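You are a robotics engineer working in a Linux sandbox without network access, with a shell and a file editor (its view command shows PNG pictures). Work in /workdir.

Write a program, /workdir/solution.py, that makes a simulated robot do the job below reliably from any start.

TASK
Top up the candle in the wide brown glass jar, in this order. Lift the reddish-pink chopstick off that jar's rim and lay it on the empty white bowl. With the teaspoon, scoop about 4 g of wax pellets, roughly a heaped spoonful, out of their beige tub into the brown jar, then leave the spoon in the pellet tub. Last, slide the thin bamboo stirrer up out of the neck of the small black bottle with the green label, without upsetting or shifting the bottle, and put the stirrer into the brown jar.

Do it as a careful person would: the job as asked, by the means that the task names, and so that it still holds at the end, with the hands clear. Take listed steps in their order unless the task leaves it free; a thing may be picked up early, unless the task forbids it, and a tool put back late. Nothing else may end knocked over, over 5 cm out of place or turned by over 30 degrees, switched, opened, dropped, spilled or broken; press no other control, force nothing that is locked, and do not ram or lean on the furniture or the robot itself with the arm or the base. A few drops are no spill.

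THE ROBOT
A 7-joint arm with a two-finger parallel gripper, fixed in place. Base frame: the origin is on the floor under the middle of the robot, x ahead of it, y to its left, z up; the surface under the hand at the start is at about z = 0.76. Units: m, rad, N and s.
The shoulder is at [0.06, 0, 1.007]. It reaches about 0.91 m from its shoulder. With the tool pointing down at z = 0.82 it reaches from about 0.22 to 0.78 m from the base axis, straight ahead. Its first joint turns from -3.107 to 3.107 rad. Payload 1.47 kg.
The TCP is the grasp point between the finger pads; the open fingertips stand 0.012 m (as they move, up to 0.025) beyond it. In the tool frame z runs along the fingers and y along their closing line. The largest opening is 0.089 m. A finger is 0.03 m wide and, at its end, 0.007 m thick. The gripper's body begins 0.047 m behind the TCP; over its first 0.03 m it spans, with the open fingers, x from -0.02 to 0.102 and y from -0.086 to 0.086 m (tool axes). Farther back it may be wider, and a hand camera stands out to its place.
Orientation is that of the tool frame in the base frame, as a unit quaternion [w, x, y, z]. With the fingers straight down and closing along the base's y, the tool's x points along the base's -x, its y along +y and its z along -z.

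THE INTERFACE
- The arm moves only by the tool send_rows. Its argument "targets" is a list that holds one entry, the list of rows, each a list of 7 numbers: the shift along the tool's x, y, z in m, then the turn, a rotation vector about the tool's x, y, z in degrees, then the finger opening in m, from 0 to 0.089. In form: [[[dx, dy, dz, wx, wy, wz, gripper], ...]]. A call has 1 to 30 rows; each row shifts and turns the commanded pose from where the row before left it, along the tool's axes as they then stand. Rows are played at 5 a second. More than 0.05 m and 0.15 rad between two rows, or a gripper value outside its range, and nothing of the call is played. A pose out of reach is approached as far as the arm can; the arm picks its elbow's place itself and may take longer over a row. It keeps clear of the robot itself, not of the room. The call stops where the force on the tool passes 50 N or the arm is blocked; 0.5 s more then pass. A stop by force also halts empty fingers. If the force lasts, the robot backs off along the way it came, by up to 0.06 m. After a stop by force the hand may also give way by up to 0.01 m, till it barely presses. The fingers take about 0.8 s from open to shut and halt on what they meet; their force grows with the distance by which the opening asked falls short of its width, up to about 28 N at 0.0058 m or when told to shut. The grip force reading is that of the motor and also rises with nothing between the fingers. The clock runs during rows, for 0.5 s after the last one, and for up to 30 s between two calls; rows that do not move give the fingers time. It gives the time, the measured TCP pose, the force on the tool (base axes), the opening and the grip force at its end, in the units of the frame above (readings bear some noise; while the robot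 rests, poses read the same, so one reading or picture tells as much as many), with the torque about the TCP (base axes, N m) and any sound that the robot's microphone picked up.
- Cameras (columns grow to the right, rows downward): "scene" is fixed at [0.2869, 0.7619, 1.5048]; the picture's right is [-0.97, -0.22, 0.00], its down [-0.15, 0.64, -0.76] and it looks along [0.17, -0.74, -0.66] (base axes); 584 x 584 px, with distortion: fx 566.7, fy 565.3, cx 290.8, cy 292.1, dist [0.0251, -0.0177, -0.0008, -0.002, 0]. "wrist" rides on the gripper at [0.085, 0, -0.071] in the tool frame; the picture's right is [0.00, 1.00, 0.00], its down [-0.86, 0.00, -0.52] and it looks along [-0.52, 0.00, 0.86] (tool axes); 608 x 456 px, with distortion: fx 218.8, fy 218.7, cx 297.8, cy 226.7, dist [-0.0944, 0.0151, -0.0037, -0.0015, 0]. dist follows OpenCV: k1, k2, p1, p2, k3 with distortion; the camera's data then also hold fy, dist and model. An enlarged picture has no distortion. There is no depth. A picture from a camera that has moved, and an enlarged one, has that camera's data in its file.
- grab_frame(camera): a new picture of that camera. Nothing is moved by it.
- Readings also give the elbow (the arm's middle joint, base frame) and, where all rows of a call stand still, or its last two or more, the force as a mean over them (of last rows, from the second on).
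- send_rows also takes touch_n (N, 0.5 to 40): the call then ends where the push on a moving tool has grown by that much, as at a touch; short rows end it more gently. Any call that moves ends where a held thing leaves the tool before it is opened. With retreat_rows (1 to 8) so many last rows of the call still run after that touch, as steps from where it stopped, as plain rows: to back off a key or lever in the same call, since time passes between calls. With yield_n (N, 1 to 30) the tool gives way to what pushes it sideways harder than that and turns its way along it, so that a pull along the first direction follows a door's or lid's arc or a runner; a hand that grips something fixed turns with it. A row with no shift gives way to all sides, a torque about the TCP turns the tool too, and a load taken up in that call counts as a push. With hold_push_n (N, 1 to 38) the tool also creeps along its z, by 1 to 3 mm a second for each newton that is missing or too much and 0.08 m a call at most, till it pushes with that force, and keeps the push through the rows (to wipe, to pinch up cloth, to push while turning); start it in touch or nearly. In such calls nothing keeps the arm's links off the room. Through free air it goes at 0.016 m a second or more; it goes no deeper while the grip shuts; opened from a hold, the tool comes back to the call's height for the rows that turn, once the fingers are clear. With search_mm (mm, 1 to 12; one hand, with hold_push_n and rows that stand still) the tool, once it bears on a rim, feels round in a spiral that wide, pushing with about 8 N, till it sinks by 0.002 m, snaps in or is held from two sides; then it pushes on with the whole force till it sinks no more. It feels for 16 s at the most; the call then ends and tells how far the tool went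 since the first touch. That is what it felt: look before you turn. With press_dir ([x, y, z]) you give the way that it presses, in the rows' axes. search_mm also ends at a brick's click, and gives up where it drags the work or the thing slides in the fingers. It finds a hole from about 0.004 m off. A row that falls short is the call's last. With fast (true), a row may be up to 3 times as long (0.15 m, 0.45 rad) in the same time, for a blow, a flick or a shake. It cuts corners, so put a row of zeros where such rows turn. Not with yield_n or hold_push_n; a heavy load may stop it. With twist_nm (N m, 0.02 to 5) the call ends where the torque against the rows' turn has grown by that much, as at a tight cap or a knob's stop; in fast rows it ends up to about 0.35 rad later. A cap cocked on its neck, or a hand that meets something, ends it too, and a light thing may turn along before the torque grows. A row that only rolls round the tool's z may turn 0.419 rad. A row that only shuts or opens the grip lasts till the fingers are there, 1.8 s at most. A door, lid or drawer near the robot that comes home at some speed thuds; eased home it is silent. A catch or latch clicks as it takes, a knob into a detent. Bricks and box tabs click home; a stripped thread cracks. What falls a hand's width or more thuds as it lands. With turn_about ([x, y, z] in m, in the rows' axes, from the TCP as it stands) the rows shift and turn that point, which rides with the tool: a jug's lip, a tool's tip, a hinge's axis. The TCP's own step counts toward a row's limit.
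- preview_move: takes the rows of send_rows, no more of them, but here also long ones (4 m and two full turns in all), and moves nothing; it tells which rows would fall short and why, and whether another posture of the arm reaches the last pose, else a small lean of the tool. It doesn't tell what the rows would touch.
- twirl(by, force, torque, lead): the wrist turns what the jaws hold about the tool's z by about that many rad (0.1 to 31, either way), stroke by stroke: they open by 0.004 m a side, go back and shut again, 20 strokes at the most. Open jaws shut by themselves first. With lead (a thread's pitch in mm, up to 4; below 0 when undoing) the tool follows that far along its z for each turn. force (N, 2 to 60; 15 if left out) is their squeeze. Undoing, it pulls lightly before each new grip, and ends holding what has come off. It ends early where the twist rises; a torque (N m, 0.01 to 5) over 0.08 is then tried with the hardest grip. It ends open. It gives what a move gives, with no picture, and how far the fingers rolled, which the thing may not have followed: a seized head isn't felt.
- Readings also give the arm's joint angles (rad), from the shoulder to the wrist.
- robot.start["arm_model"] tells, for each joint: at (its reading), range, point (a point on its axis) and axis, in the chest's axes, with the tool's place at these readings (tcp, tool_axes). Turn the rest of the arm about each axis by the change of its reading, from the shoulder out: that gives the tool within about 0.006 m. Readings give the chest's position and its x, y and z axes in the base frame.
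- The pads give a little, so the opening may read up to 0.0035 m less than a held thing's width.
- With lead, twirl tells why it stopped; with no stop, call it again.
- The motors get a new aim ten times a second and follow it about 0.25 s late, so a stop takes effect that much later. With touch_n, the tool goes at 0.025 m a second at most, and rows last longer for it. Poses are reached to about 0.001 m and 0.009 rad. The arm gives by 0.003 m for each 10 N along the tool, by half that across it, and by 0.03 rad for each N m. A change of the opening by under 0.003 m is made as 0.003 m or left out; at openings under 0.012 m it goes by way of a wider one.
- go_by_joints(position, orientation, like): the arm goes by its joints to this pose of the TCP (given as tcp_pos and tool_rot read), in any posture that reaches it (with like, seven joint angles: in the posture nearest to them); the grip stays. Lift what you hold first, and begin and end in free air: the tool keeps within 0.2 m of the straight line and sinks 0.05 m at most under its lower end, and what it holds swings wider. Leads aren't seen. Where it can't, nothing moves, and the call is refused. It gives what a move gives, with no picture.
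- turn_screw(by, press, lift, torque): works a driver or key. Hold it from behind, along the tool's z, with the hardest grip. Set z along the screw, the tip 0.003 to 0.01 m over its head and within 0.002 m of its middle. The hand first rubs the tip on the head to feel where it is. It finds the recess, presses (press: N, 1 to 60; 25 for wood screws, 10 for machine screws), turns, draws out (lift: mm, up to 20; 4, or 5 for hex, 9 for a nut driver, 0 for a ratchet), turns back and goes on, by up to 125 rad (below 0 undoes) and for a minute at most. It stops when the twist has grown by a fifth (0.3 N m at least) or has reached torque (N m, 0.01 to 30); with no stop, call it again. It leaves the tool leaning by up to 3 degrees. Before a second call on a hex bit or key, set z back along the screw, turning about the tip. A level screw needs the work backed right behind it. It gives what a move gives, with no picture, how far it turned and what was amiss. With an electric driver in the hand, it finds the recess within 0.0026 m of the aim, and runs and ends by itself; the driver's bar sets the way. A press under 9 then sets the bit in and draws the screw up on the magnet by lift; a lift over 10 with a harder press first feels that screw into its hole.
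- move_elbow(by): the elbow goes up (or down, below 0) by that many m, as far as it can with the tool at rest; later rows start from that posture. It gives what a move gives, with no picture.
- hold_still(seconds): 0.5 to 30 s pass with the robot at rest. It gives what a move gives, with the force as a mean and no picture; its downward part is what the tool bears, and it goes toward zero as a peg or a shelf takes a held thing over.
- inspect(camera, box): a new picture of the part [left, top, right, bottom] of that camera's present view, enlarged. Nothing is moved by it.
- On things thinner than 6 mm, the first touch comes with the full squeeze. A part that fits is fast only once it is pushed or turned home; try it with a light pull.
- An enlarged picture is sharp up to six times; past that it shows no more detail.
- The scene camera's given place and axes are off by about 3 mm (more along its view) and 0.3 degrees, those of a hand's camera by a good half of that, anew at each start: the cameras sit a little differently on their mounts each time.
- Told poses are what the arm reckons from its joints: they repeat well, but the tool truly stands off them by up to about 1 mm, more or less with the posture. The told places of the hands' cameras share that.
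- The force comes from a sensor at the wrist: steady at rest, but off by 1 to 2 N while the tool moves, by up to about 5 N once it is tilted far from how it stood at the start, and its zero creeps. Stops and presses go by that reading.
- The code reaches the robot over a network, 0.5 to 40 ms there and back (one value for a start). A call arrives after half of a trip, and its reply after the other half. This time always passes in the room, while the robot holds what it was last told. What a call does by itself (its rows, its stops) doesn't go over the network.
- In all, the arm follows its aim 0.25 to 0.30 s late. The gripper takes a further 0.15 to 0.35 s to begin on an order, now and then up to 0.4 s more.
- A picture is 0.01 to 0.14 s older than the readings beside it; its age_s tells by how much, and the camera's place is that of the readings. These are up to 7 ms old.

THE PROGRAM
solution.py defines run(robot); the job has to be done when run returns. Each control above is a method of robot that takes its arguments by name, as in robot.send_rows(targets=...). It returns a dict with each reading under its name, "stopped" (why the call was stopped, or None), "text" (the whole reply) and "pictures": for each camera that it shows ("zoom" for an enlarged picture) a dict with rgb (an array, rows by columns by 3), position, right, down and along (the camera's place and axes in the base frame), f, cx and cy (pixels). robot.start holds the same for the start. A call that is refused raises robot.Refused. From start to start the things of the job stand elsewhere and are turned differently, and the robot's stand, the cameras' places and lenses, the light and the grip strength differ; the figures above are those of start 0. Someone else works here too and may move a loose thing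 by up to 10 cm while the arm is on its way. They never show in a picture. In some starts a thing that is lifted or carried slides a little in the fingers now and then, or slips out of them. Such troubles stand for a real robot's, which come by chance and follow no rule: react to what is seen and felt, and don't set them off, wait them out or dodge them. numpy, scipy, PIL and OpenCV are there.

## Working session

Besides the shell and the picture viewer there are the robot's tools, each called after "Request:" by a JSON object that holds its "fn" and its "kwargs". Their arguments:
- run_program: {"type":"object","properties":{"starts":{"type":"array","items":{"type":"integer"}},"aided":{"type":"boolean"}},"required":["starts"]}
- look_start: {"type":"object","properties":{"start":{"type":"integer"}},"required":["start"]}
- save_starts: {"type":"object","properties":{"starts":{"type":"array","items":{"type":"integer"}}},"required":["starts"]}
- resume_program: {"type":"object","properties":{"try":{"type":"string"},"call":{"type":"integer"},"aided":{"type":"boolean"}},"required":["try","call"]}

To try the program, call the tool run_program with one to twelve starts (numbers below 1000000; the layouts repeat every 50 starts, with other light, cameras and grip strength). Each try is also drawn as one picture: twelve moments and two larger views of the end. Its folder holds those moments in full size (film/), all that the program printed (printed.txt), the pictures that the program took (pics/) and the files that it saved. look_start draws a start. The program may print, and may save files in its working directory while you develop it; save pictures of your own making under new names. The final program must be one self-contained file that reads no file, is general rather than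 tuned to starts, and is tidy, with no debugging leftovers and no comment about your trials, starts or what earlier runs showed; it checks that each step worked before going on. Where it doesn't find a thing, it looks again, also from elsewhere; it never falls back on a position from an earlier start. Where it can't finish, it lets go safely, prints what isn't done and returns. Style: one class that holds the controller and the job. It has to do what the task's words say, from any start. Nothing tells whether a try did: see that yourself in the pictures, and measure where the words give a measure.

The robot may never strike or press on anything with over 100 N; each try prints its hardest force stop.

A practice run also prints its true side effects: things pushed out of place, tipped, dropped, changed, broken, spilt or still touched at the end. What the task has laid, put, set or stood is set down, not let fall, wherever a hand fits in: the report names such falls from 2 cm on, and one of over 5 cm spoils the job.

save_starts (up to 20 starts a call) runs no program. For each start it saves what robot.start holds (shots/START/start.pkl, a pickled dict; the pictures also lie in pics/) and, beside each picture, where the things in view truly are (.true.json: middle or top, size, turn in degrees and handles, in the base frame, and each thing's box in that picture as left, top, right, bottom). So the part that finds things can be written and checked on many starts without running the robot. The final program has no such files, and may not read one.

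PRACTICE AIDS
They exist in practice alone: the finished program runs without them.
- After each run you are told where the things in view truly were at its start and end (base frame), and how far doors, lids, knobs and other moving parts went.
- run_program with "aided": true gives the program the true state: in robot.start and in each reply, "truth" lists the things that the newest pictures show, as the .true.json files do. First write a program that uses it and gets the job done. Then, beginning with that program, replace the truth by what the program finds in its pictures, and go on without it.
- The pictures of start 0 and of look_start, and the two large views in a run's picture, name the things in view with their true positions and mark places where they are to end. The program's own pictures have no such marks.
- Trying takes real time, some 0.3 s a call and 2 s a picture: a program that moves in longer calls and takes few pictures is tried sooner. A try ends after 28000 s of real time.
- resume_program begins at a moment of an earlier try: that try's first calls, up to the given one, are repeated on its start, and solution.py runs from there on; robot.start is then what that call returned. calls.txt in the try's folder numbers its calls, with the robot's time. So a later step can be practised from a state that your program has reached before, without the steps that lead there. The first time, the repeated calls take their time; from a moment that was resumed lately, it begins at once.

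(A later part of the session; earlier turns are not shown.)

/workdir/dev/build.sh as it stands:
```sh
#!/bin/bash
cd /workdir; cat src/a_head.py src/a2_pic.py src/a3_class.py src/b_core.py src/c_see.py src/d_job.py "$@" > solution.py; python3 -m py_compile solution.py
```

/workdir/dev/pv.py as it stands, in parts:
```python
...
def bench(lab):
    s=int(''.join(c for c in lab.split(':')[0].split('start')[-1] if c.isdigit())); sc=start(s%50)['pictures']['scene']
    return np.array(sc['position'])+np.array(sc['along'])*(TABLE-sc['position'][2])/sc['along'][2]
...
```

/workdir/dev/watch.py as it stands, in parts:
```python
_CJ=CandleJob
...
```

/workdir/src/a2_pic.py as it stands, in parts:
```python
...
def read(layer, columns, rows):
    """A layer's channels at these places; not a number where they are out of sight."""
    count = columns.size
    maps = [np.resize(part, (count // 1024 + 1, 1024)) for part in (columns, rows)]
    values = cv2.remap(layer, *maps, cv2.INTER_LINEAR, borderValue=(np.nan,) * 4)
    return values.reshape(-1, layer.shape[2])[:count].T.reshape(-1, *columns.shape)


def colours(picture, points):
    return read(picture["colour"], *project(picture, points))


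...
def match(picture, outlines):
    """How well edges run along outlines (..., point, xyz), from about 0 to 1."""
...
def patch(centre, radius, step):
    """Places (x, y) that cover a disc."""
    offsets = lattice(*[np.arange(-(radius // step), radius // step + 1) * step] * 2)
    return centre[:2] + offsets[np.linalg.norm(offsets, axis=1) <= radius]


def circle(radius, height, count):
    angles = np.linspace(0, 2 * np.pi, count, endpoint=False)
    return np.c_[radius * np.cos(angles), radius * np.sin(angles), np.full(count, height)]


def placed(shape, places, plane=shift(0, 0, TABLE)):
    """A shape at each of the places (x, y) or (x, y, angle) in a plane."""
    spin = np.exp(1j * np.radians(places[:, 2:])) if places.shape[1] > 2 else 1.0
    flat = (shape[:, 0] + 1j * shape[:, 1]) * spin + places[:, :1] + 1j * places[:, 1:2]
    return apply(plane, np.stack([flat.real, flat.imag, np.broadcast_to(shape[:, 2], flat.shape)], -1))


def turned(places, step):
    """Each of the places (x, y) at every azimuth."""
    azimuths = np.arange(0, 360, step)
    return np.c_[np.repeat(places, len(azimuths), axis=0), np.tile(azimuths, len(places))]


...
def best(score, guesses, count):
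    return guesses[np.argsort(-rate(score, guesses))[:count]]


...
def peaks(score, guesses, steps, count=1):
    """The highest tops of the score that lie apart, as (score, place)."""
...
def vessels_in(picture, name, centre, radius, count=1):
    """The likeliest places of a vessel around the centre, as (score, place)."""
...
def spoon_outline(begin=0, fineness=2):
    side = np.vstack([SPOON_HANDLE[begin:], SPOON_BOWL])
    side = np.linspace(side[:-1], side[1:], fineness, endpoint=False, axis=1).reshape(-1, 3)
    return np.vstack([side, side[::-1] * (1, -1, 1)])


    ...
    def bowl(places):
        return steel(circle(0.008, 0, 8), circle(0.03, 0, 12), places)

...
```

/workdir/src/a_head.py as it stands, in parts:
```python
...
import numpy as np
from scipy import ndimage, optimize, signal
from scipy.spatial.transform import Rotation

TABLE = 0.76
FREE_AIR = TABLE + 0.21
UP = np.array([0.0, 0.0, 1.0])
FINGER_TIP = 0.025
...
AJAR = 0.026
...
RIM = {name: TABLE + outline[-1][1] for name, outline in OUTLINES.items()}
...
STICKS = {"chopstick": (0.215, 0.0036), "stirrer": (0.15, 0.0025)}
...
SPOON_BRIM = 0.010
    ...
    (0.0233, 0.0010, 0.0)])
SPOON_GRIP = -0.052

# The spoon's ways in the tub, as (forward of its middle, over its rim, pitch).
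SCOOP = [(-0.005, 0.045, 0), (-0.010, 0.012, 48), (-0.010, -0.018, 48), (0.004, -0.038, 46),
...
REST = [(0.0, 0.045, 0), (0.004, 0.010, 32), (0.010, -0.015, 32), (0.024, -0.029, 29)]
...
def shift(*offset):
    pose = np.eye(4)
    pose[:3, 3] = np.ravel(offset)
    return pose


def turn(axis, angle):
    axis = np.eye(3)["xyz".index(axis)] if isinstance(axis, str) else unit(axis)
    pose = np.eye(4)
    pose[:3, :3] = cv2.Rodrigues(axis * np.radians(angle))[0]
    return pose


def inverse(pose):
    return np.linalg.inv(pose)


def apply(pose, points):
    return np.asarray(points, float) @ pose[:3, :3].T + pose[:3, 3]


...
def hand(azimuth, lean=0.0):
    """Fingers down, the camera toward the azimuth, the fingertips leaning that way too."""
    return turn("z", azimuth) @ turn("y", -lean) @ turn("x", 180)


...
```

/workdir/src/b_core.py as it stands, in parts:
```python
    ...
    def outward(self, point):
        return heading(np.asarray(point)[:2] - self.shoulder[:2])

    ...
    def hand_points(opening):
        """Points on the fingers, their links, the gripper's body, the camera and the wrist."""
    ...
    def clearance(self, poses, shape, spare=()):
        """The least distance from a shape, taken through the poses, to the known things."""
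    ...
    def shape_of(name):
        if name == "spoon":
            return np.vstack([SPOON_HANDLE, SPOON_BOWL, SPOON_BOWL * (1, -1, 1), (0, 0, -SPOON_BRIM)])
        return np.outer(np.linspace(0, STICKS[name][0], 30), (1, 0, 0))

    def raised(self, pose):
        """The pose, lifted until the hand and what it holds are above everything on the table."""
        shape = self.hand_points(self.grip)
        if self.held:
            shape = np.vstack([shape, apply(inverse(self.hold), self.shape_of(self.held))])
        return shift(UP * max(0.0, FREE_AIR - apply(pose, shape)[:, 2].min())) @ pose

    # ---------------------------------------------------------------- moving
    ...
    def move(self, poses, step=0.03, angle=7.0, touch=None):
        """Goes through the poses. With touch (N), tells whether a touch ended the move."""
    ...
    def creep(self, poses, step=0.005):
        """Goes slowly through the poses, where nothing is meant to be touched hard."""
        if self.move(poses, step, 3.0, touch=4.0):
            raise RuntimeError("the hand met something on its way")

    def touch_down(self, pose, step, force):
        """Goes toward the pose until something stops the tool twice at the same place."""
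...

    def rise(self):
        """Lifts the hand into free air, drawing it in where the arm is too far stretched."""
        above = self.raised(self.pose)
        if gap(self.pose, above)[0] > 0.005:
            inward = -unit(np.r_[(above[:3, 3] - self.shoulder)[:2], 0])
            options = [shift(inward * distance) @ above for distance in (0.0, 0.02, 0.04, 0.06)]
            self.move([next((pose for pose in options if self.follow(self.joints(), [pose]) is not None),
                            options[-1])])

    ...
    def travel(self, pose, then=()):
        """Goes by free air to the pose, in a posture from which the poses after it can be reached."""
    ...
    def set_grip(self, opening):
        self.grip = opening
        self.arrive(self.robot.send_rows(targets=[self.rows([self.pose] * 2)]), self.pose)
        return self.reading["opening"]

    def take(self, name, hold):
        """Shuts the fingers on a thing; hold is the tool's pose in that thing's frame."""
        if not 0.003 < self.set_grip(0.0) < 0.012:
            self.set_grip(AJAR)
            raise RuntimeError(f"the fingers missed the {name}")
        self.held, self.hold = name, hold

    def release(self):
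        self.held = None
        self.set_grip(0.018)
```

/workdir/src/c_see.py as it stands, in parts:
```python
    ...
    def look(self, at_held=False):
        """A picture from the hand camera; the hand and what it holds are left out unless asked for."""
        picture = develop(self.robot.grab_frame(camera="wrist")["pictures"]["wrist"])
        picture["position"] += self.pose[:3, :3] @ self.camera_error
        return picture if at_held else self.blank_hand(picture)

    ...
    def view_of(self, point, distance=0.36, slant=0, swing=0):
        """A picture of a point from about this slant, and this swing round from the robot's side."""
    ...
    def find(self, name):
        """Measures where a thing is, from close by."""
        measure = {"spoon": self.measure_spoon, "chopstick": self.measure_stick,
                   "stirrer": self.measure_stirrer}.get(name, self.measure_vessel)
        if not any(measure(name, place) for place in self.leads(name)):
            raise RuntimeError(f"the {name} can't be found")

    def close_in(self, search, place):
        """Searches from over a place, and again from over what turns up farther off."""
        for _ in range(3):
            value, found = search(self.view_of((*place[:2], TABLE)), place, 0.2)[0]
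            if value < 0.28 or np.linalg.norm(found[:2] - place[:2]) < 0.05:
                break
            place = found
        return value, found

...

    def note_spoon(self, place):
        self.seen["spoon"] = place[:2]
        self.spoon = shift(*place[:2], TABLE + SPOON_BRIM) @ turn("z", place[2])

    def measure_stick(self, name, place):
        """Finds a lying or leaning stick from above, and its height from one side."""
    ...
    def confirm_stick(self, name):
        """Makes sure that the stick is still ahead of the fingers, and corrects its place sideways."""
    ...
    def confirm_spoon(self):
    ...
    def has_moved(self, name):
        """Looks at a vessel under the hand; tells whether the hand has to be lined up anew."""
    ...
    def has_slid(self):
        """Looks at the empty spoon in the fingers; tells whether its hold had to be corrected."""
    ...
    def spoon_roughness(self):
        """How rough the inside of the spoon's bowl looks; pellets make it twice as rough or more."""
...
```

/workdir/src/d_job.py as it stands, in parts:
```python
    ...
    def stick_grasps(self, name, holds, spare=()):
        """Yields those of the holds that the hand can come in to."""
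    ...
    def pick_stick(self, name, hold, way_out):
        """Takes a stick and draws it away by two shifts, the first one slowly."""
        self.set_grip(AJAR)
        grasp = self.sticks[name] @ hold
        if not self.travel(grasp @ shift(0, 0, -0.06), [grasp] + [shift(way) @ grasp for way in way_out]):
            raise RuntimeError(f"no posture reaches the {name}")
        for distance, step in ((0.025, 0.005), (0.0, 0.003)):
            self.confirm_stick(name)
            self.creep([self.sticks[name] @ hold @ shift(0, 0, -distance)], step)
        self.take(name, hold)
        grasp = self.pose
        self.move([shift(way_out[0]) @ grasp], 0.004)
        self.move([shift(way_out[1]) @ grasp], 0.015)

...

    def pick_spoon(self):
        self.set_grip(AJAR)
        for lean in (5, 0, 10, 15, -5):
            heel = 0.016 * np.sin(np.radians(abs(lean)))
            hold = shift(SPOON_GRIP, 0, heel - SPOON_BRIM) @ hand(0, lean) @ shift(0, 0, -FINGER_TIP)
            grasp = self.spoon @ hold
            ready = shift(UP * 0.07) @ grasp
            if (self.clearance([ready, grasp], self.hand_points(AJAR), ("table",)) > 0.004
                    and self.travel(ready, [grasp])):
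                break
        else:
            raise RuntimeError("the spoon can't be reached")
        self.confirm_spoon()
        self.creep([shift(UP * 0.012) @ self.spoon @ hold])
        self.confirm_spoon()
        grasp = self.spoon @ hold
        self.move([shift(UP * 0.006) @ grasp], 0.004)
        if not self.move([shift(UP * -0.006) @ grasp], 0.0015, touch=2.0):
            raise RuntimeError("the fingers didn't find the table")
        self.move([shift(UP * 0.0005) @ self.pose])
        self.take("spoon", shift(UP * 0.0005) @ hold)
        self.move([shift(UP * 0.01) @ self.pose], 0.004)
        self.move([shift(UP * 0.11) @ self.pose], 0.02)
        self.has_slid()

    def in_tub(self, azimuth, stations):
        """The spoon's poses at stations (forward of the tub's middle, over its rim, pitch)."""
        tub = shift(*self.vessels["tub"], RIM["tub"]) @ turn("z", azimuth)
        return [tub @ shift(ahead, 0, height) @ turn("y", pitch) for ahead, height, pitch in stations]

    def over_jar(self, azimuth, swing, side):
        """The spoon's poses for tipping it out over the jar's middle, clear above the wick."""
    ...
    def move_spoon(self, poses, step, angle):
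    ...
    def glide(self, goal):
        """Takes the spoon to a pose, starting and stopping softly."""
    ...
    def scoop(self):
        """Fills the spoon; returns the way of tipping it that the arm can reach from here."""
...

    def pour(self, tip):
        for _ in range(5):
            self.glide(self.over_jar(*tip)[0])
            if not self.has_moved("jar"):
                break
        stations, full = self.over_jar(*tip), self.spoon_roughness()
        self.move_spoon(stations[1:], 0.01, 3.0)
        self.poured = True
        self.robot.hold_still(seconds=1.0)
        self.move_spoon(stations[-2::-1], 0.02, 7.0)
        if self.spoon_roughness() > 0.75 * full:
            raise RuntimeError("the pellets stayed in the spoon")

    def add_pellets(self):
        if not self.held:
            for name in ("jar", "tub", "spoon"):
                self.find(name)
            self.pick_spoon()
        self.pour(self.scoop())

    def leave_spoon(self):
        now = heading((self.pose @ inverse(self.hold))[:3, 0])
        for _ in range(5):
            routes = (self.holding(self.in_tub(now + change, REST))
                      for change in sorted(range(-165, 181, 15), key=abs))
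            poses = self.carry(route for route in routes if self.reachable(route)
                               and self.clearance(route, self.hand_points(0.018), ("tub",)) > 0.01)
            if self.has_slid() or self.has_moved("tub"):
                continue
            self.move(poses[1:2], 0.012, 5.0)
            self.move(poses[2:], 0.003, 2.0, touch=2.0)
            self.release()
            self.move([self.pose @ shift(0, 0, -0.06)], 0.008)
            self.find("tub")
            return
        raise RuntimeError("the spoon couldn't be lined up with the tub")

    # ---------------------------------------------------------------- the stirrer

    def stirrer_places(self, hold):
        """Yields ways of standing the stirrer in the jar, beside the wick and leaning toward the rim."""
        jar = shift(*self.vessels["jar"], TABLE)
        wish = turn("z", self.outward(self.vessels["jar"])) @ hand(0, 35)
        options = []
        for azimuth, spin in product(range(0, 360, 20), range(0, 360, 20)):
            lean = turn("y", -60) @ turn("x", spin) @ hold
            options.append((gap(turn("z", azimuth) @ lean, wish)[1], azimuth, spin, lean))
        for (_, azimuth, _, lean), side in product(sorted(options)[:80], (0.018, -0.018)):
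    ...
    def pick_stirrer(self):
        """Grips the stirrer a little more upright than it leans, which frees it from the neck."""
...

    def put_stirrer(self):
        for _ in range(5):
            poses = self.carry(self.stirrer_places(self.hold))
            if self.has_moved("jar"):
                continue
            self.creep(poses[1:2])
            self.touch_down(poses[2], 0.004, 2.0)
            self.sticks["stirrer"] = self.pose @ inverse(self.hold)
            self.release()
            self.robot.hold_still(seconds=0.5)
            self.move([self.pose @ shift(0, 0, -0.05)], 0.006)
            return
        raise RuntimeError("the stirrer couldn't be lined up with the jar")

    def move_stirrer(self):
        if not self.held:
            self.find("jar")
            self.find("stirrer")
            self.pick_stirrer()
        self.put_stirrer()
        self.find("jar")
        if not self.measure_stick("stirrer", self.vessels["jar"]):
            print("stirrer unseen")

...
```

View /workdir/dev/m1.png

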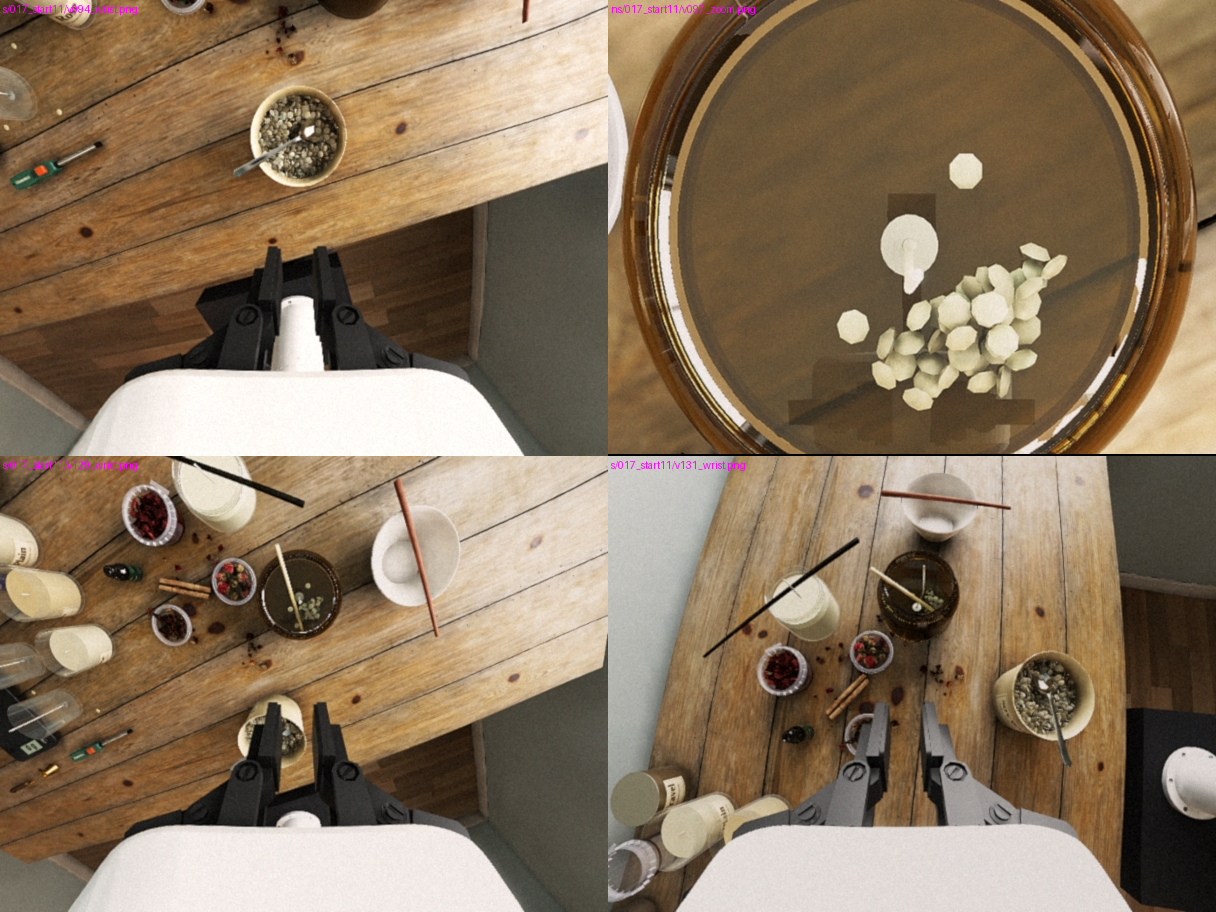

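```bash
cd /workdir; cp -r src /tmp/src_ctx4; python3 - <<'E'
import re
def sub(path,old,new):
    s=open(path).read(); assert s.count(old)==1,(path,old[:60],s.count(old)); open(path,'w').write(s.replace(old,new))
sub('src/a_head.py','from scipy import ndimage, optimize, signal\n','')
C='src/c_see.py'
s=open(C).read()
a=s.index('    def close_in('); b=s.index('    def note_spoon(')
s=s[:a]+'''    def close_in(self, search, place, enough):
        """Searches from over a place, and again while what turns up is doubtful or far off."""
        for slant, swing in ((0, 0), (10, 30), (20, -30), (0, 0)):
            value, found = search(self.view_of((*place[:2], TABLE), 0.36, slant, swing), place, 0.2)[0]
            if value > enough and np.linalg.norm(found[:2] - place[:2]) < 0.05:
                return found
            if value < enough - 0.1:
                break
            place = found
        return None

    def measure_vessel(self, name, lead):
        place = self.close_in(lambda picture, *area: vessels_in(picture, name, *area), lead, 0.36)
        if place is not None:
            self.seen[name] = self.vessels[name] = place
        return place is not None

    def measure_spoon(self, name, lead):
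        place = self.close_in(spoons_in, lead, 0.43)
        if place is not None:
            self.disturbed |= name in self.seen or np.linalg.norm(place[:2] - lead) > 0.025
            self.note_spoon(place)
        return place is not None

'''+s[b:]
s+='''
    def spoon_in_tub(self):
        """Looks for the spoon leaning in the tub."""
        self.find("tub")
        picture = self.look()
        shape = apply(shift(0, 0, RIM["tub"] - TABLE + REST[-1][1]) @ turn("y", REST[-1][2]), spoon_outline())
        value, _ = peaks(lambda places: match(picture, placed(shape, places)),
                         turned(patch(self.vessels["tub"], 0.04, 0.002), 4), (0.001, 0.001, 1.5))[0]
        return value > 0.25

    def bare_places(self):
        """Places around the middle of the bench, those of the evenest colour first."""
        picture = self.view_of((*self.bench[:2], TABLE), 0.52, 10)
        disc = np.vstack([circle(radius, 0, 30) for radius in (0.02, 0.05, 0.08, 0.11)])
        return best(lambda places: -np.ptp(colours(picture, placed(disc, places))[:3], axis=-1).sum(0),
                    patch(self.bench, 0.35, 0.03), 30)
'''
open(C,'w').write(s)

B='src/b_core.py'
sub(B,'''    def raised(self, pose):
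        """The pose, lifted until the hand and what it holds are above everything on the table."""
        shape = self.hand_points(self.grip)
        if self.held:
            shape = np.vstack([shape, apply(inverse(self.hold), self.shape_of(self.held))])
        return shift(UP * max(0.0, FREE_AIR - apply(pose, shape)[:, 2].min())) @ pose
''','''    def tool_points(self):
        """Points on the hand and on what it holds, in the tool frame."""
        load = [apply(inverse(self.hold), self.shape_of(self.held))] if self.held else []
        return np.vstack([self.hand_points(self.grip), *load])

    def raised(self, pose):
        """The pose, lifted until the hand and what it holds are above everything on the table."""
        return shift(UP * max(0.0, FREE_AIR - apply(pose, self.tool_points())[:, 2].min())) @ pose
''')
sub(B,'''    def rise(self):''','''    def feel_table(self, grasp):
        """Lowers the fingers to where they barely clear the table."""
        self.move([shift(UP * 0.006) @ grasp], 0.004)
        if not self.move([shift(UP * -0.006) @ grasp], 0.0015, touch=2.0):
            raise RuntimeError("the fingers didn't find the table")
        self.move([shift(UP * 0.0005) @ self.pose])

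    def rise(self):''')
open(B,'a').write('''
    def lay_down(self, roll=0.0):
        """Sets what is held down on a bare part of the table, as level as the hand allows."""
        shape = self.tool_points()
        lean = np.clip(np.degrees(np.arcsin(self.hold[0, 2] * np.sign(self.hold[0, 0]))), -25, 25)
        for place, swing in product(self.bare_places(), (0, 90, -90, 180)):
            pose = hand(self.outward(place) + swing, lean) @ turn("x", roll)
            middle = apply(pose @ inverse(self.hold), self.shape_of(self.held)).mean(0)
            pose = shift(*(place - middle[:2]), TABLE - apply(pose, shape)[:, 2].min()) @ pose
            if (self.clearance([pose], shape, ("table",)) > 0.03 and self.travel(shift(UP * 0.03) @ pose, [pose])
                    and self.touch_down(shift(UP * -0.015) @ pose, 0.003, 2.0)):
                self.seen[self.held] = place
                self.release()
                self.move([shift(UP * 0.05) @ self.pose], 0.008)
                return
        raise RuntimeError(f"there is no bare place for the {self.held}")
''')

D='src/d_job.py'
sub(D,'''        for distance, step in ((0.025, 0.005), (0.0, 0.003)):
            self.confirm_stick(name)
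            self.creep([self.sticks[name] @ hold @ shift(0, 0, -distance)], step)
''','''        on_table = apply(grasp, self.hand_points(AJAR))[:, 2].min() < TABLE + 0.003
        for distance, step in ((0.025, 0.005), (0.008 * on_table, 0.003)):
            self.confirm_stick(name)
            self.creep([self.sticks[name] @ hold @ shift(0, 0, -distance)], step)
        if on_table:
            self.feel_table(self.sticks[name] @ hold)
''')
s=open(D).read()
a=s.index('    def pick_spoon('); b=s.index('    def in_tub(')
s=s[:a]+'''    def reach_spoon(self, spot, leans):
        """Brings the fingertips just over the spoon at a spot along it; returns the hold there."""
        for lean in leans:
            heel = 0.016 * np.sin(np.radians(abs(lean)))
            hold = shift(spot, 0, heel - SPOON_BRIM) @ hand(0, lean) @ shift(0, 0, -FINGER_TIP)
            grasp = self.spoon @ hold
            ready = shift(UP * 0.07) @ grasp
            if (self.clearance([ready, grasp], self.hand_points(AJAR), ("table",)) > 0.004
                    and self.travel(ready, [grasp])):
                self.confirm_spoon()
                self.creep([shift(UP * 0.014) @ self.spoon @ hold])
                self.confirm_spoon()
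                return hold
        raise RuntimeError("the spoon can't be reached")

    def level_spoon(self):
        """Presses the tail flat: a spoon that was moved may rest on one side of its bowl."""
        self.disturbed = False
        self.set_grip(0.0)
        hold = self.reach_spoon(SPOON_TAIL, (0, 5, 10))
        self.move([shift(UP * -0.004) @ self.spoon @ hold], 0.0015, touch=3.0)
        self.move([shift(UP * 0.03) @ self.pose], 0.004)

    def pick_spoon(self):
        self.find("spoon")
        if self.disturbed:
            self.level_spoon()
        self.set_grip(AJAR)
        hold = self.reach_spoon(SPOON_GRIP, (5, 0, 10, 15, -5))
        self.feel_table(self.spoon @ hold)
        self.take("spoon", shift(UP * 0.0005) @ hold)
        self.move([shift(UP * 0.01) @ self.pose], 0.004)
        self.move([shift(UP * 0.11) @ self.pose], 0.02)
        self.has_slid()

'''+s[b:]
a=s.index('    def pour('); b=s.index('    def leave_spoon(')
s=s[:a]+'''    def pour(self, tip):
        for _ in range(5):
            self.glide(self.over_jar(*tip)[0])
            if not self.has_moved("jar"):
                break
        else:
            raise RuntimeError("the spoon couldn't be lined up with the jar")
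        stations, full = self.over_jar(*tip), self.spoon_roughness()
        self.poured = True
        for _ in range(3):
            self.move_spoon(stations[1:], 0.01, 3.0)
            self.robot.hold_still(seconds=1.0)
            self.move_spoon(stations[-2::-1], 0.02, 7.0)
            if self.spoon_roughness() < 0.75 * full:
                return
        raise RuntimeError("pellets may have stayed in the spoon")

    def add_pellets(self):
        if self.poured:
            return
        if not self.held:
            self.find("jar")
            self.find("tub")
            self.pick_spoon()
        self.pour(self.scoop())

'''+s[b:]
s=s.replace('''    def leave_spoon(self):
        now =''','''    def rest_spoon(self):
        now =''')
s=s.replace('''            self.find("tub")
            return
        raise RuntimeError("the spoon couldn't be lined up with the tub")
''','''            return
        raise RuntimeError("the spoon couldn't be lined up with the tub")

    def leave_spoon(self):
        if not self.held:
            if self.spoon_in_tub():
                return
            self.pick_spoon()
        self.rest_spoon()
        if not self.spoon_in_tub():
            raise RuntimeError("the spoon doesn't lean in the tub")
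''')
a=s.index('    def put_stirrer('); 
s=s[:a]+'''    def pick_fallen_stirrer(self):
        stick = self.sticks["stirrer"]
        for frame in (stick, stick @ shift(STICKS["stirrer"][0], 0, 0) @ turn("z", 180)):
            self.sticks["stirrer"] = frame
            depth = np.clip(TABLE + FINGER_TIP + 0.0015 - apply(frame, (0.13, 0, 0))[2], 0.015, 0.024)
            holds = [shift(0.13, 0, 0) @ turn("x", spin) @ hand(0, -lean) @ shift(0, 0, -depth)
                     for spin, lean in product((0, 20, -20), (25, 15, 5))]
            for hold in self.stick_grasps("stirrer", holds):
                if next(self.stirrer_places(hold), None):
                    return self.pick_stick("stirrer", hold, [UP * 0.012, UP * 0.15])
        raise RuntimeError("the stirrer can't be reached")

'''+s[a:]
a=s.index('    def move_stirrer(')
s=s[:a]+'''    def stirrer_in_jar(self):
        foot, top = apply(self.sticks["stirrer"], self.shape_of("stirrer")[[0, -1]])
        return np.linalg.norm(foot[:2] - self.vessels["jar"]) < 0.07 and foot[2] < RIM["jar"] - 0.025 < top[2]

    def move_stirrer(self):
        if not self.held:
            self.find("jar")
            self.find("stirrer")
            if self.stirrer_in_jar():
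                return
            if self.sticks["stirrer"][2, 0] > 0.9:
                self.pick_stirrer()
            else:
                self.pick_fallen_stirrer()
        self.put_stirrer()
        self.find("jar")
        self.seen["stirrer"] = self.vessels["jar"]
        if not (self.measure_stick("stirrer", self.vessels["jar"]) and self.stirrer_in_jar()):
            raise RuntimeError("the stirrer isn't seen in the jar")

    # ---------------------------------------------------------------- the job

    def back_off(self):
        """Gets clear after a trouble: upward with a thing in the hand, else back along the fingers."""
        if self.held:
            self.move([shift(UP * 0.05) @ self.pose], 0.005)
        else:
            self.set_grip(AJAR)
            self.move([self.pose @ shift(0, 0, -0.05)], 0.01)

    def attempt(self, task, step):
        """Tries a step a few times; tells whether it worked."""
        for count in range(5):
            try:
                if count:
                    self.back_off()
                step()
                return True
            except (RuntimeError, self.robot.Refused) as trouble:
                print(f"Trying to {task}: {trouble}.")
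        return False

    def clear_hand(self):
        if self.held:
            self.lay_down()
        self.rise()

    def run(self):
        steps = [("lay the chopstick on the bowl", self.move_chopstick),
                 ("spoon the pellets into the jar", self.add_pellets),
                 ("leave the spoon in the tub", self.leave_spoon),
                 ("put the stirrer into the jar", self.move_stirrer)]
        while steps and self.attempt(*steps[0]):
            steps.pop(0)
        left = [task for task, _ in steps]
        if not self.attempt("clear the hand", self.clear_hand):
            left.append("clear the hand")
        print("Not done: " + "; ".join(left) + "." if left else "The job is done.")
'''
open(D,'w').write(s)
sub('src/a_head.py','SPOON_GRIP = -0.052\n','SPOON_GRIP = -0.052\nSPOON_TAIL = -0.104\n')
sub('dev/watch.py','    def move_stirrer(self):','''    def spoon_in_tub(self):
        f=self.find
        def g(n): f(n); self.robot.tag='intub'
        self.find=g
        try: r=_CJ.spoon_in_tub(self)
        finally: del self.find; self.robot.tag=''
        return r
    def level_spoon(self):
        print(f'   [{self.robot.n}] levelling'); _CJ.level_spoon(self)
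    def move_stirrer(self):''')
E
dev/build.sh dev/aided.py dev/watch.py; cat dev/pv.py
```

```text
import sys,time; sys.path.insert(0,'/workdir/dev')
from data import *; from truth import layout,start,K
exec(''.join(open('/workdir/src/'+f).read() for f in ('a_head.py','a2_pic.py','a3_class.py','b_core.py','c_see.py','d_job.py')))
def shots(cam,S=range(50)):
    for s in S:
        st=start(s); p=dict(st['pictures'][cam]); p['file']=f'/workdir/shots/{s}/pics/000_{cam}.png'
        yield f'{cam}{s}',p,dict(truth=layout(s),tag=cam,tcp_pos=st['tcp_pos'],tool_rot=st['tool_rot'],opening=st['opening'],held=None)
def visible(p,c,m=25):
    u,v=project(p,np.array(c,float)[None]); H,W=p['rgb'].shape[:2]
    return m<u[0]<W-m and m<v[0]<(H-m if p['f']>300 else 300)
J=CandleJob(type('R',(),{'start':start(0)})())
import functools,re
@functools.cache
def camerr(s): return CandleJob(type('R',(),{'start':start(s)})()).camera_error
def prep(p,e,mask=True):
    p=develop(p); J.reading=e; J.held=None
    s=int(re.search(r'(?:start|shots/)(\d+)',p['file']).group(1))
    if 'scene' not in p['file'] and s<50: p['position']=p['position']+J.measured_pose()[:3,:3]@camerr(s)
    if mask and (p['f']<300): J.blank_hand(p)
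    return p
def bench(lab):
    s=int(''.join(c for c in lab.split(':')[0].split('start')[-1] if c.isdigit())); sc=start(s%50)['pictures']['scene']
    return np.array(sc['position'])+np.array(sc['along'])*(TABLE-sc['position'][2])/sc['along'][2]
import warnings; warnings.simplefilter('ignore')
def true_ends(t,name):
    T=t[name]; c=np.array(T['centre']); L=STICKS[name][0]
    if name=='chopstick': d=turn('z',T['yaw'])[:3,0]
    else:
        o=[turn('z',T['yaw'])[:3,:3]@np.array([s*np.cos(np.radians(T['tilt'])),0,np.sin(np.radians(abs(T['tilt'])))]) for s in(1,-1)]
        d=max(o,key=lambda d:d[:2]@(c[:2]-np.array(t['bottle']['centre'][:2])))
    return np.array([c-d*L/2,c+d*L/2])
```

Request:
{"fn": "run_program", "kwargs": {"starts": [10,12,13,14,15,17], "aided": true}}

```text
start 10: the program ran to its end; ended at 203 s after 133 calls; force stops 0; side effects: none; picture: runs/018_start10/film.png
truly, at the start (base frame, m): rosewood chopstick middle [0.652, -0.284, 0.843], turned 77.0 degrees; weighing bowl middle [0.578, -0.472, 0.788], turned 117.0 degrees; teaspoon middle [0.34, 0.057, 0.767], turned -141.0 degrees; wax pellet tub middle [0.332, -0.433, 0.804], turned -170.0 degrees; amber candle jar middle [0.659, -0.307, 0.817], turned -90.0 degrees; bamboo stirrer middle [0.812, -0.086, 0.838], turned 78.0 degrees; oil bottle middle [0.813, -0.08, 0.79], turned -102.0 degrees; rose petal middle [0.579, -0.196, 0.763], turned 8.0 degrees; rose petal middle [0.612, -0.201, 0.763], turned 11.0 degrees
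truly, at the end (base frame, m): rosewood chopstick middle [0.567, -0.47, 0.82], turned 165.0 degrees; weighing bowl middle [0.578, -0.472, 0.788], turned 117.0 degrees; teaspoon middle [0.312, -0.441, 0.839], turned 27.0 degrees; wax pellet tub middle [0.333, -0.433, 0.804], turned -170.0 degrees; amber candle jar middle [0.659, -0.307, 0.817], turned -90.0 degrees; bamboo stirrer middle [0.65, -0.298, 0.812], turned -115.0 degrees; oil bottle middle [0.813, -0.079, 0.79], turned -102.0 degrees; rose petal middle [0.579, -0.196, 0.763], turned 8.0 degrees; rose petal middle [0.594, -0.183, 0.763], turned 6.0 degrees; rose petal middle [0.612, -0.201, 0.763], turned 11.0 degrees; rose petal middle [0.621, -0.196, 0.763], turned -80.0 degrees; rose petal middle [0.637, -0.202, 0.763], turned -57.0 degrees; rose bud middle [0.701, -0.226, 0.765], turned -79.0 degrees; rose petal middle [0.674, -0.109, 0.763], turned -102.0 degrees; rose bud middle [0.706, -0.215, 0.766], turned 105.0 degrees; rose bud middle [0.71, -0.238, 0.765], turned -78.0 degrees
truly, parts that move: lighter key slides from 0 (shut) to 4 (open) mm: -0 at the start, -0 to -0 on the way, -0 at the end
   [48] find spoon 5 calls err [2.1 0.2]
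   [84] slid [2.50e-03 6.75e+00]
The job is done.
rough [0.024, 0.062, 0.072, 0.032] calls 133 cpu 16

start 12: the program ran to its end; ended at 186 s after 129 calls; force stops 0; side effects: none; picture: runs/018_start12/film.png
truly, at the start (base frame, m): rosewood chopstick middle [0.602, -0.334, 0.843], turned 77.0 degrees; weighing bowl middle [0.551, -0.527, 0.788], turned 1.0 degrees; teaspoon middle [0.394, -0.162, 0.767], turned -63.0 degrees; wax pellet tub middle [0.314, -0.454, 0.804], turned 137.0 degrees; amber candle jar middle [0.609, -0.357, 0.817], turned -90.0 degrees; bamboo stirrer middle [0.762, -0.136, 0.838], turned 78.0 degrees; oil bottle middle [0.763, -0.13, 0.79], turned -102.0 degrees
truly, at the end (base frame, m): rosewood chopstick middle [0.541, -0.526, 0.82], turned 165.0 degrees; weighing bowl middle [0.551, -0.527, 0.788], turned 1.0 degrees; teaspoon middle [0.293, -0.462, 0.838], turned 22.0 degrees; wax pellet tub middle [0.315, -0.453, 0.804], turned 137.0 degrees; amber candle jar middle [0.609, -0.357, 0.817], turned -90.0 degrees; bamboo stirrer middle [0.613, -0.348, 0.811], turned -176.0 degrees; oil bottle middle [0.763, -0.13, 0.79], turned -102.0 degrees; rose petal middle [0.624, -0.159, 0.763], turned -102.0 degrees; star anise middle [0.654, -0.157, 0.768], turned -59.0 degrees; star anise middle [0.644, -0.141, 0.765], turned -102.0 degrees; star anise middle [0.668, -0.141, 0.768], turned -98.0 degrees; star anise middle [0.657, -0.132, 0.765], turned -106.0 degrees; star anise middle [0.673, -0.155, 0.769], turned -75.0 degrees; star anise middle [0.665, -0.155, 0.764], turned -103.0 degrees; star anise middle [0.658, -0.118, 0.767], turned -73.0 degrees; star anise middle [0.68, -0.132, 0.77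], turned -93.0 degrees
   [12] find chopstick 4 calls err [ 1.9  2.9 -0.4]
   [80] slid [2.500e-03 9.125e+00]
The job is done.
rough [0.034, 0.067, 0.073, 0.039] calls 129 cpu 13

start 13: the program ran to its end; ended at 211 s after 148 calls; force stops 0; side effects: none; picture: runs/018_start13/film.png
truly, at the start (base frame, m): rosewood chopstick middle [0.284, 0.652, 0.843], turned 168.0 degrees; weighing bowl middle [0.49, 0.588, 0.788], turned -50.0 degrees; teaspoon middle [0.133, 0.364, 0.767], turned 50.0 degrees; wax pellet tub middle [0.425, 0.411, 0.804], turned -173.0 degrees; amber candle jar middle [0.307, 0.659, 0.817], turned 0.0 degrees; bamboo stirrer middle [0.085, 0.812, 0.838], turned 168.0 degrees; oil bottle middle [0.079, 0.813, 0.79], turned -12.0 degrees; rose petal middle [0.196, 0.579, 0.763], turned 98.0 degrees; rose petal middle [0.201, 0.612, 0.763], turned 101.0 degrees; rose petal middle [0.195, 0.621, 0.763], turned 10.0 degrees; rose petal middle [0.202, 0.637, 0.763], turned 33.0 degrees; rose petal middle [0.109, 0.674, 0.763], turned -12.0 degrees; star anise middle [0.09, 0.694, 0.765], turned -12.0 degrees; star anise middle [0.107, 0.704, 0.768], turned 31.0 degrees; rose bud middle [0.225, 0.701, 0.765], turned 11.0 degrees; rose bud middle [0.214, 0.706, 0.766], turned -165.0 degrees
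truly, at the end (base frame, m): rosewood chopstick middle [0.494, 0.579, 0.82], turned -75.0 degrees; weighing bowl middle [0.49, 0.588, 0.788], turned -50.0 degrees; teaspoon middle [0.405, 0.405, 0.839], turned 14.0 degrees; wax pellet tub middle [0.425, 0.411, 0.804], turned -173.0 degrees; amber candle jar middle [0.307, 0.659, 0.817], turned 0.0 degrees; bamboo stirrer middle [0.317, 0.658, 0.811], turned 107.0 degrees; oil bottle middle [0.079, 0.813, 0.79], turned -12.0 degrees; rose petal middle [0.182, 0.594, 0.763], turned 96.0 degrees; rose petal middle [0.196, 0.579, 0.763], turned 98.0 degrees; rose petal middle [0.195, 0.621, 0.763], turned 10.0 degrees; rose petal middle [0.201, 0.612, 0.763], turned 101.0 degrees; rose petal middle [0.202, 0.637, 0.763], turned 33.0 degrees; rose petal middle [0.109, 0.674, 0.763], turned -12.0 degrees; star anise middle [0.107, 0.704, 0.768], turned 31.0 degrees; star anise middle [0.09, 0.694, 0.765], turned -12.0 degrees; star anise middle [0.082, 0.707, 0.765], turned -16.0 degrees
   [12] find chopstick 4 calls err [-4.3  1.4 -0.4]
   [64] slid [1.700e-03 5.375e+00]
   [69] slid [2.9e-03 7.0e+00]
   [91] slid [1.400e-03 8.625e+00]
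   [99] has_moved tub [1. 1.]
The job is done.
rough [0.035, 0.098, 0.116, 0.054] calls 148 cpu 15

start 14: the program ran to its end; ended at 208 s after 150 calls; force stops 0; side effects: spilled 4 ml or g; something was spilt; picture: runs/018_start14/film.png
truly, at the start (base frame, m): rosewood chopstick middle [0.284, 0.652, 0.843], turned 168.0 degrees; weighing bowl middle [0.462, 0.542, 0.788], turned -14.0 degrees; teaspoon middle [0.104, 0.348, 0.767], turned 117.0 degrees; wax pellet tub middle [0.253, 0.428, 0.804], turned -55.0 degrees; amber candle jar middle [0.307, 0.659, 0.817], turned 0.0 degrees; bamboo stirrer middle [0.085, 0.812, 0.838], turned 168.0 degrees; oil bottle middle [0.079, 0.813, 0.79], turned -12.0 degrees
truly, at the end (base frame, m): rosewood chopstick middle [0.459, 0.524, 0.82], turned -105.0 degrees; weighing bowl middle [0.462, 0.542, 0.788], turned -14.0 degrees; teaspoon middle [0.64, 0.404, 0.767], turned -145.0 degrees; wax pellet tub middle [0.253, 0.428, 0.804], turned -55.0 degrees; amber candle jar middle [0.307, 0.659, 0.817], turned 0.0 degrees; bamboo stirrer middle [0.085, 0.812, 0.838], turned 168.0 degrees; oil bottle middle [0.079, 0.813, 0.79], turned -12.0 degrees
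   [51] MOVED spoon [0.104, 0.348, 0.767] 117.0 -> [0.137, 0.392, 0.767] 120.0 tilt 18 tcp [0.1073, 0.3399, 0.8006]
Trying to spoon the pellets into the jar: the spoon was moved.
   [63] levelling
Trying to spoon the pellets into the jar: the spoon was moved.
   [87] levelling
   [138] slid [0.0074 5.375 ]
Trying to spoon the pellets into the jar: there is no way from the tub to the jar.
Trying to spoon the pellets into the jar: there is no way from the tub to the jar.
Trying to spoon the pellets into the jar: there is no way from the tub to the jar.
Not done: spoon the pellets into the jar; leave the spoon in the tub; put the stirrer into the jar.
rough [0.062, 0.075, 0.097, 0.068] calls 150 cpu 15

start 15: the program ran to its end; ended at 317 s after 225 calls; force stops 0; side effects: none; picture: runs/018_start15/film.png
truly, at the start (base frame, m): rosewood chopstick middle [0.234, 0.702, 0.843], turned 168.0 degrees; weighing bowl middle [0.418, 0.635, 0.788], turned 75.0 degrees; teaspoon middle [0.048, 0.348, 0.767], turned 2.0 degrees; wax pellet tub middle [0.257, 0.403, 0.804], turned 84.0 degrees; amber candle jar middle [0.257, 0.709, 0.817], turned 0.0 degrees; bamboo stirrer middle [0.035, 0.862, 0.838], turned 168.0 degrees; oil bottle middle [0.029, 0.863, 0.79], turned -12.0 degrees
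truly, at the end (base frame, m): rosewood chopstick middle [0.42, 0.622, 0.82], turned -90.0 degrees; weighing bowl middle [0.418, 0.635, 0.788], turned 75.0 degrees; teaspoon middle [0.239, 0.396, 0.839], turned 20.0 degrees; wax pellet tub middle [0.258, 0.403, 0.804], turned 85.0 degrees; amber candle jar middle [0.257, 0.709, 0.817], turned 0.0 degrees; bamboo stirrer middle [0.264, 0.705, 0.811], turned -147.0 degrees; oil bottle middle [0.03, 0.863, 0.79], turned -12.0 degrees; rose petal middle [0.146, 0.629, 0.763], turned 98.0 degrees; rose petal middle [0.151, 0.662, 0.763], turned 101.0 degrees; rose petal middle [0.145, 0.671, 0.763], turned 10.0 degrees; rose petal middle [0.132, 0.644, 0.763], turned 96.0 degrees; rose petal middle [0.152, 0.687, 0.763], turned 33.0 degrees; rose bud middle [0.188, 0.76, 0.765], turned 12.0 degrees; rose bud middle [0.175, 0.751, 0.765], turned 11.0 degrees; rose bud middle [0.185, 0.776, 0.767], turned -25.0 degrees; rose bud middle [0.164, 0.756, 0.766], turned -165.0 degrees
   [12] find chopstick 4 calls err [-3.   0.9 -0.4]
   [52] MOVED spoon [0.048, 0.348, 0.767] 2.0 -> [0.082, 0.435, 0.767] 4.0 tilt 13 tcp [0.0412, 0.3471, 0.8006]
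Trying to spoon the pellets into the jar: the spoon was moved.
   [64] levelling
Trying to spoon the pellets into the jar: the spoon was moved.
   [78] levelling
Trying to spoon the pellets into the jar: the spoon was moved.
   [102] levelling
Trying to spoon the pellets into the jar: the spoon was moved.
   [118] levelling
   [147] slid [3.1e-03 8.0e+00]
   [169] slid [2.400e-03 1.325e+01]
   [193] go_by_joints refused: it found no way there; nothing moved
   [196] go_by_joints refused: it found no way there; nothing moved
   [198] find stirrer 12 calls err [ 1.7  0.2 -0.3]
The job is done.
rough [0.031, 0.115, 0.108, 0.031] calls 225 cpu 24

start 17: the program ran to its end; ended at 256 s after 172 calls; force stops 0; side effects: none; picture: runs/018_start17/film.png
truly, at the start (base frame, m): rosewood chopstick middle [0.697, 0.296, 0.843], turned 123.0 degrees; weighing bowl middle [0.795, 0.103, 0.788], turned -131.0 degrees; teaspoon middle [0.236, 0.31, 0.767], turned -53.0 degrees; wax pellet tub middle [0.484, 0.056, 0.804], turned 67.0 degrees; amber candle jar middle [0.719, 0.285, 0.817], turned -45.0 degrees; bamboo stirrer middle [0.67, 0.549, 0.838], turned 123.0 degrees; oil bottle middle [0.666, 0.554, 0.79], turned -57.0 degrees; rose petal middle [0.583, 0.306, 0.763], turned 53.0 degrees; rose petal middle [0.61, 0.326, 0.763], turned 56.0 degrees; rose petal middle [0.613, 0.337, 0.763], turned -35.0 degrees; rose petal middle [0.628, 0.343, 0.763], turned -12.0 degrees
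truly, at the end (base frame, m): rosewood chopstick middle [0.786, 0.094, 0.82], turned -135.0 degrees; weighing bowl middle [0.795, 0.103, 0.788], turned -130.0 degrees; teaspoon middle [0.468, 0.069, 0.838], turned -31.0 degrees; wax pellet tub middle [0.485, 0.056, 0.804], turned 67.0 degrees; amber candle jar middle [0.719, 0.285, 0.817], turned -45.0 degrees; bamboo stirrer middle [0.722, 0.281, 0.811], turned 79.0 degrees; oil bottle middle [0.666, 0.556, 0.79], turned -57.0 degrees; rose petal middle [0.583, 0.306, 0.763], turned 53.0 degrees; rose petal middle [0.584, 0.326, 0.763], turned 51.0 degrees; rose petal middle [0.61, 0.326, 0.763], turned 56.0 degrees; rose petal middle [0.613, 0.337, 0.763], turned -35.0 degrees; rose petal middle [0.628, 0.343, 0.763], turned -12.0 degrees; rose petal middle [0.589, 0.435, 0.763], turned -57.0 degrees; star anise middle [0.609, 0.458, 0.768], turned -14.0 degrees; star anise middle [0.59, 0.463, 0.765], turned -57.0 degrees; rose bud middle [0.686, 0.383, 0.766], turned 150.0 degrees
truly, parts that move: lighter key slides from 0 (shut) to 4 (open) mm: -0 at the start, -0 to -0 on the way, -0 at the end; kitchen scale tare button slides from 0 (shut) to 2 (open) mm: -0 at the start, -0 to -0 on the way, -0 at the end
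   [86] slid [6.e-04 3.e+00]
   [146] find stirrer 43 calls err [ 0.2  2.5 -0.4]
The job is done.
rough [0.028, 0.057, 0.06, 0.047, 0.044] calls 172 cpu 23
```

```bash
cd /workdir; cat > dev/tr.py <<'E'
import json,sys
d,name,a,b=sys.argv[1],sys.argv[2],int(sys.argv[3]),int(sys.argv[4])
for l in open(f'/workdir/runs/{d}/log.jsonl'):
    e=json.loads(l)
    if a<=e['n']<=b and (e['pics'] or len(sys.argv)>5):
        t=e['truth'].get(name)
        print(e['n'],e['what'][:6],e['tag'],e['tcp_pos'],e['opening'],(t['centre'],t['yaw'],t['tilt']) if t and name in e['fresh'] else '',(e['stopped'] or '')[:20])
E
python3 dev/tr.py 018_start14 spoon 46 150; echo; python3 dev/tr.py 018_start15 spoon 50 145
```

```text
50 grab_f confirm spoon None None ([0.104, 0.348, 0.767], 117.0, 0) 
52 grab_f confirm spoon None None ([0.137, 0.392, 0.767], 120.0, 18) 
57 grab_f find jar None None ([0.137, 0.392, 0.767], 120.0, 18) 
59 grab_f find tub None None ([0.137, 0.392, 0.767], 120.0, 18) 
61 grab_f find spoon None None ([0.137, 0.392, 0.767], 120.0, 18) 
63 grab_f find spoon None None ([0.137, 0.392, 0.767], 120.0, 18) 
68 grab_f confirm spoon None None ([0.137, 0.392, 0.767], 120.0, 18) 
70 grab_f confirm spoon None None ([0.137, 0.392, 0.767], 120.0, 18) 
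78 grab_f confirm spoon None None ([0.134, 0.391, 0.767], 121.0, 0) 
83 grab_f find jar None None ([0.134, 0.391, 0.767], 121.0, 0) 
85 grab_f find tub None None ([0.134, 0.391, 0.767], 121.0, 0) 
87 grab_f find spoon None None ([0.134, 0.391, 0.767], 121.0, 0) 
92 grab_f confirm spoon None None ([0.134, 0.391, 0.767], 121.0, 0) 
94 grab_f confirm spoon None None ([0.134, 0.391, 0.767], 121.0, 0) 
102 grab_f confirm spoon None None ([0.134, 0.391, 0.767], 121.0, 0) 
104 grab_f confirm spoon None None ([0.134, 0.391, 0.767], 121.0, 0) 
111 grab_f hold spoon None None ([0.134, 0.39, 0.888], 121.0, 0) 
116 grab_f hold spoon None None ([0.204, 0.414, 0.89], 15.0, 0) 
117 grab_f moved tub None None ([0.204, 0.414, 0.89], 15.0, 0) 
118 grab_f load None None ([0.204, 0.414, 0.891], 15.0, 0) 
122 grab_f load None None ([0.206, 0.415, 0.893], 14.0, 3) 
127 grab_f hold spoon None None ([0.201, 0.413, 0.893], 14.0, 4) 
128 grab_f moved tub None None ([0.201, 0.413, 0.893], 14.0, 4) 
129 grab_f load None None ([0.201, 0.413, 0.893], 14.0, 4) 
133 grab_f load None None ([0.205, 0.414, 0.892], 14.0, 3) 
138 grab_f hold spoon None None ([0.2, 0.413, 0.894], 14.0, 2) 
142 grab_f  None None ([0.247, 0.304, 1.163], 58.0, 24) 

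51 grab_f confirm spoon None None ([0.048, 0.348, 0.767], 2.0, 0) 
53 grab_f confirm spoon None None ([0.082, 0.435, 0.767], 4.0, 13) 
58 grab_f find jar None None ([0.082, 0.435, 0.767], 4.0, 13) 
60 grab_f find tub None None ([0.082, 0.435, 0.767], 4.0, 13) 
62 grab_f find spoon None None ([0.082, 0.435, 0.767], 4.0, 13) 
64 grab_f find spoon None None ([0.082, 0.435, 0.767], 4.0, 13) 
69 grab_f confirm spoon None None ([0.082, 0.435, 0.767], 4.0, 13) 
74 grab_f find jar None None ([0.082, 0.435, 0.767], 4.0, 13) 
76 grab_f find tub None None ([0.082, 0.435, 0.767], 4.0, 13) 
78 grab_f find spoon None None ([0.082, 0.435, 0.767], 4.0, 13) 
83 grab_f confirm spoon None None ([0.082, 0.435, 0.767], 4.0, 13) 
85 grab_f confirm spoon None None ([0.082, 0.435, 0.767], 4.0, 13) 
93 grab_f confirm spoon None None ([0.082, 0.434, 0.767], 4.0, 0) 
98 grab_f find jar None None ([0.082, 0.434, 0.767], 4.0, 0) 
100 grab_f find tub None None ([0.082, 0.434, 0.767], 4.0, 0) 
102 grab_f find spoon None None ([0.082, 0.434, 0.767], 4.0, 0) 
107 grab_f confirm spoon None None ([0.082, 0.434, 0.767], 4.0, 0) 
109 grab_f confirm spoon None None ([0.082, 0.434, 0.767], 4.0, 0) 
114 grab_f find jar None None ([0.082, 0.434, 0.767], 4.0, 0) 
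116 grab_f find tub None None ([0.082, 0.434, 0.767], 4.0, 0) 
118 grab_f find spoon None None ([0.082, 0.434, 0.767], 4.0, 0) 
123 grab_f confirm spoon None None ([0.082, 0.434, 0.767], 4.0, 0) 
125 grab_f confirm spoon None None ([0.082, 0.434, 0.767], 4.0, 0) 
133 grab_f confirm spoon None None ([0.082, 0.433, 0.767], 4.0, 5) 
135 grab_f confirm spoon None None ([0.082, 0.433, 0.767], 4.0, 5) 
142 grab_f hold spoon None None ([0.083, 0.433, 0.888], 4.0, 3) 
```

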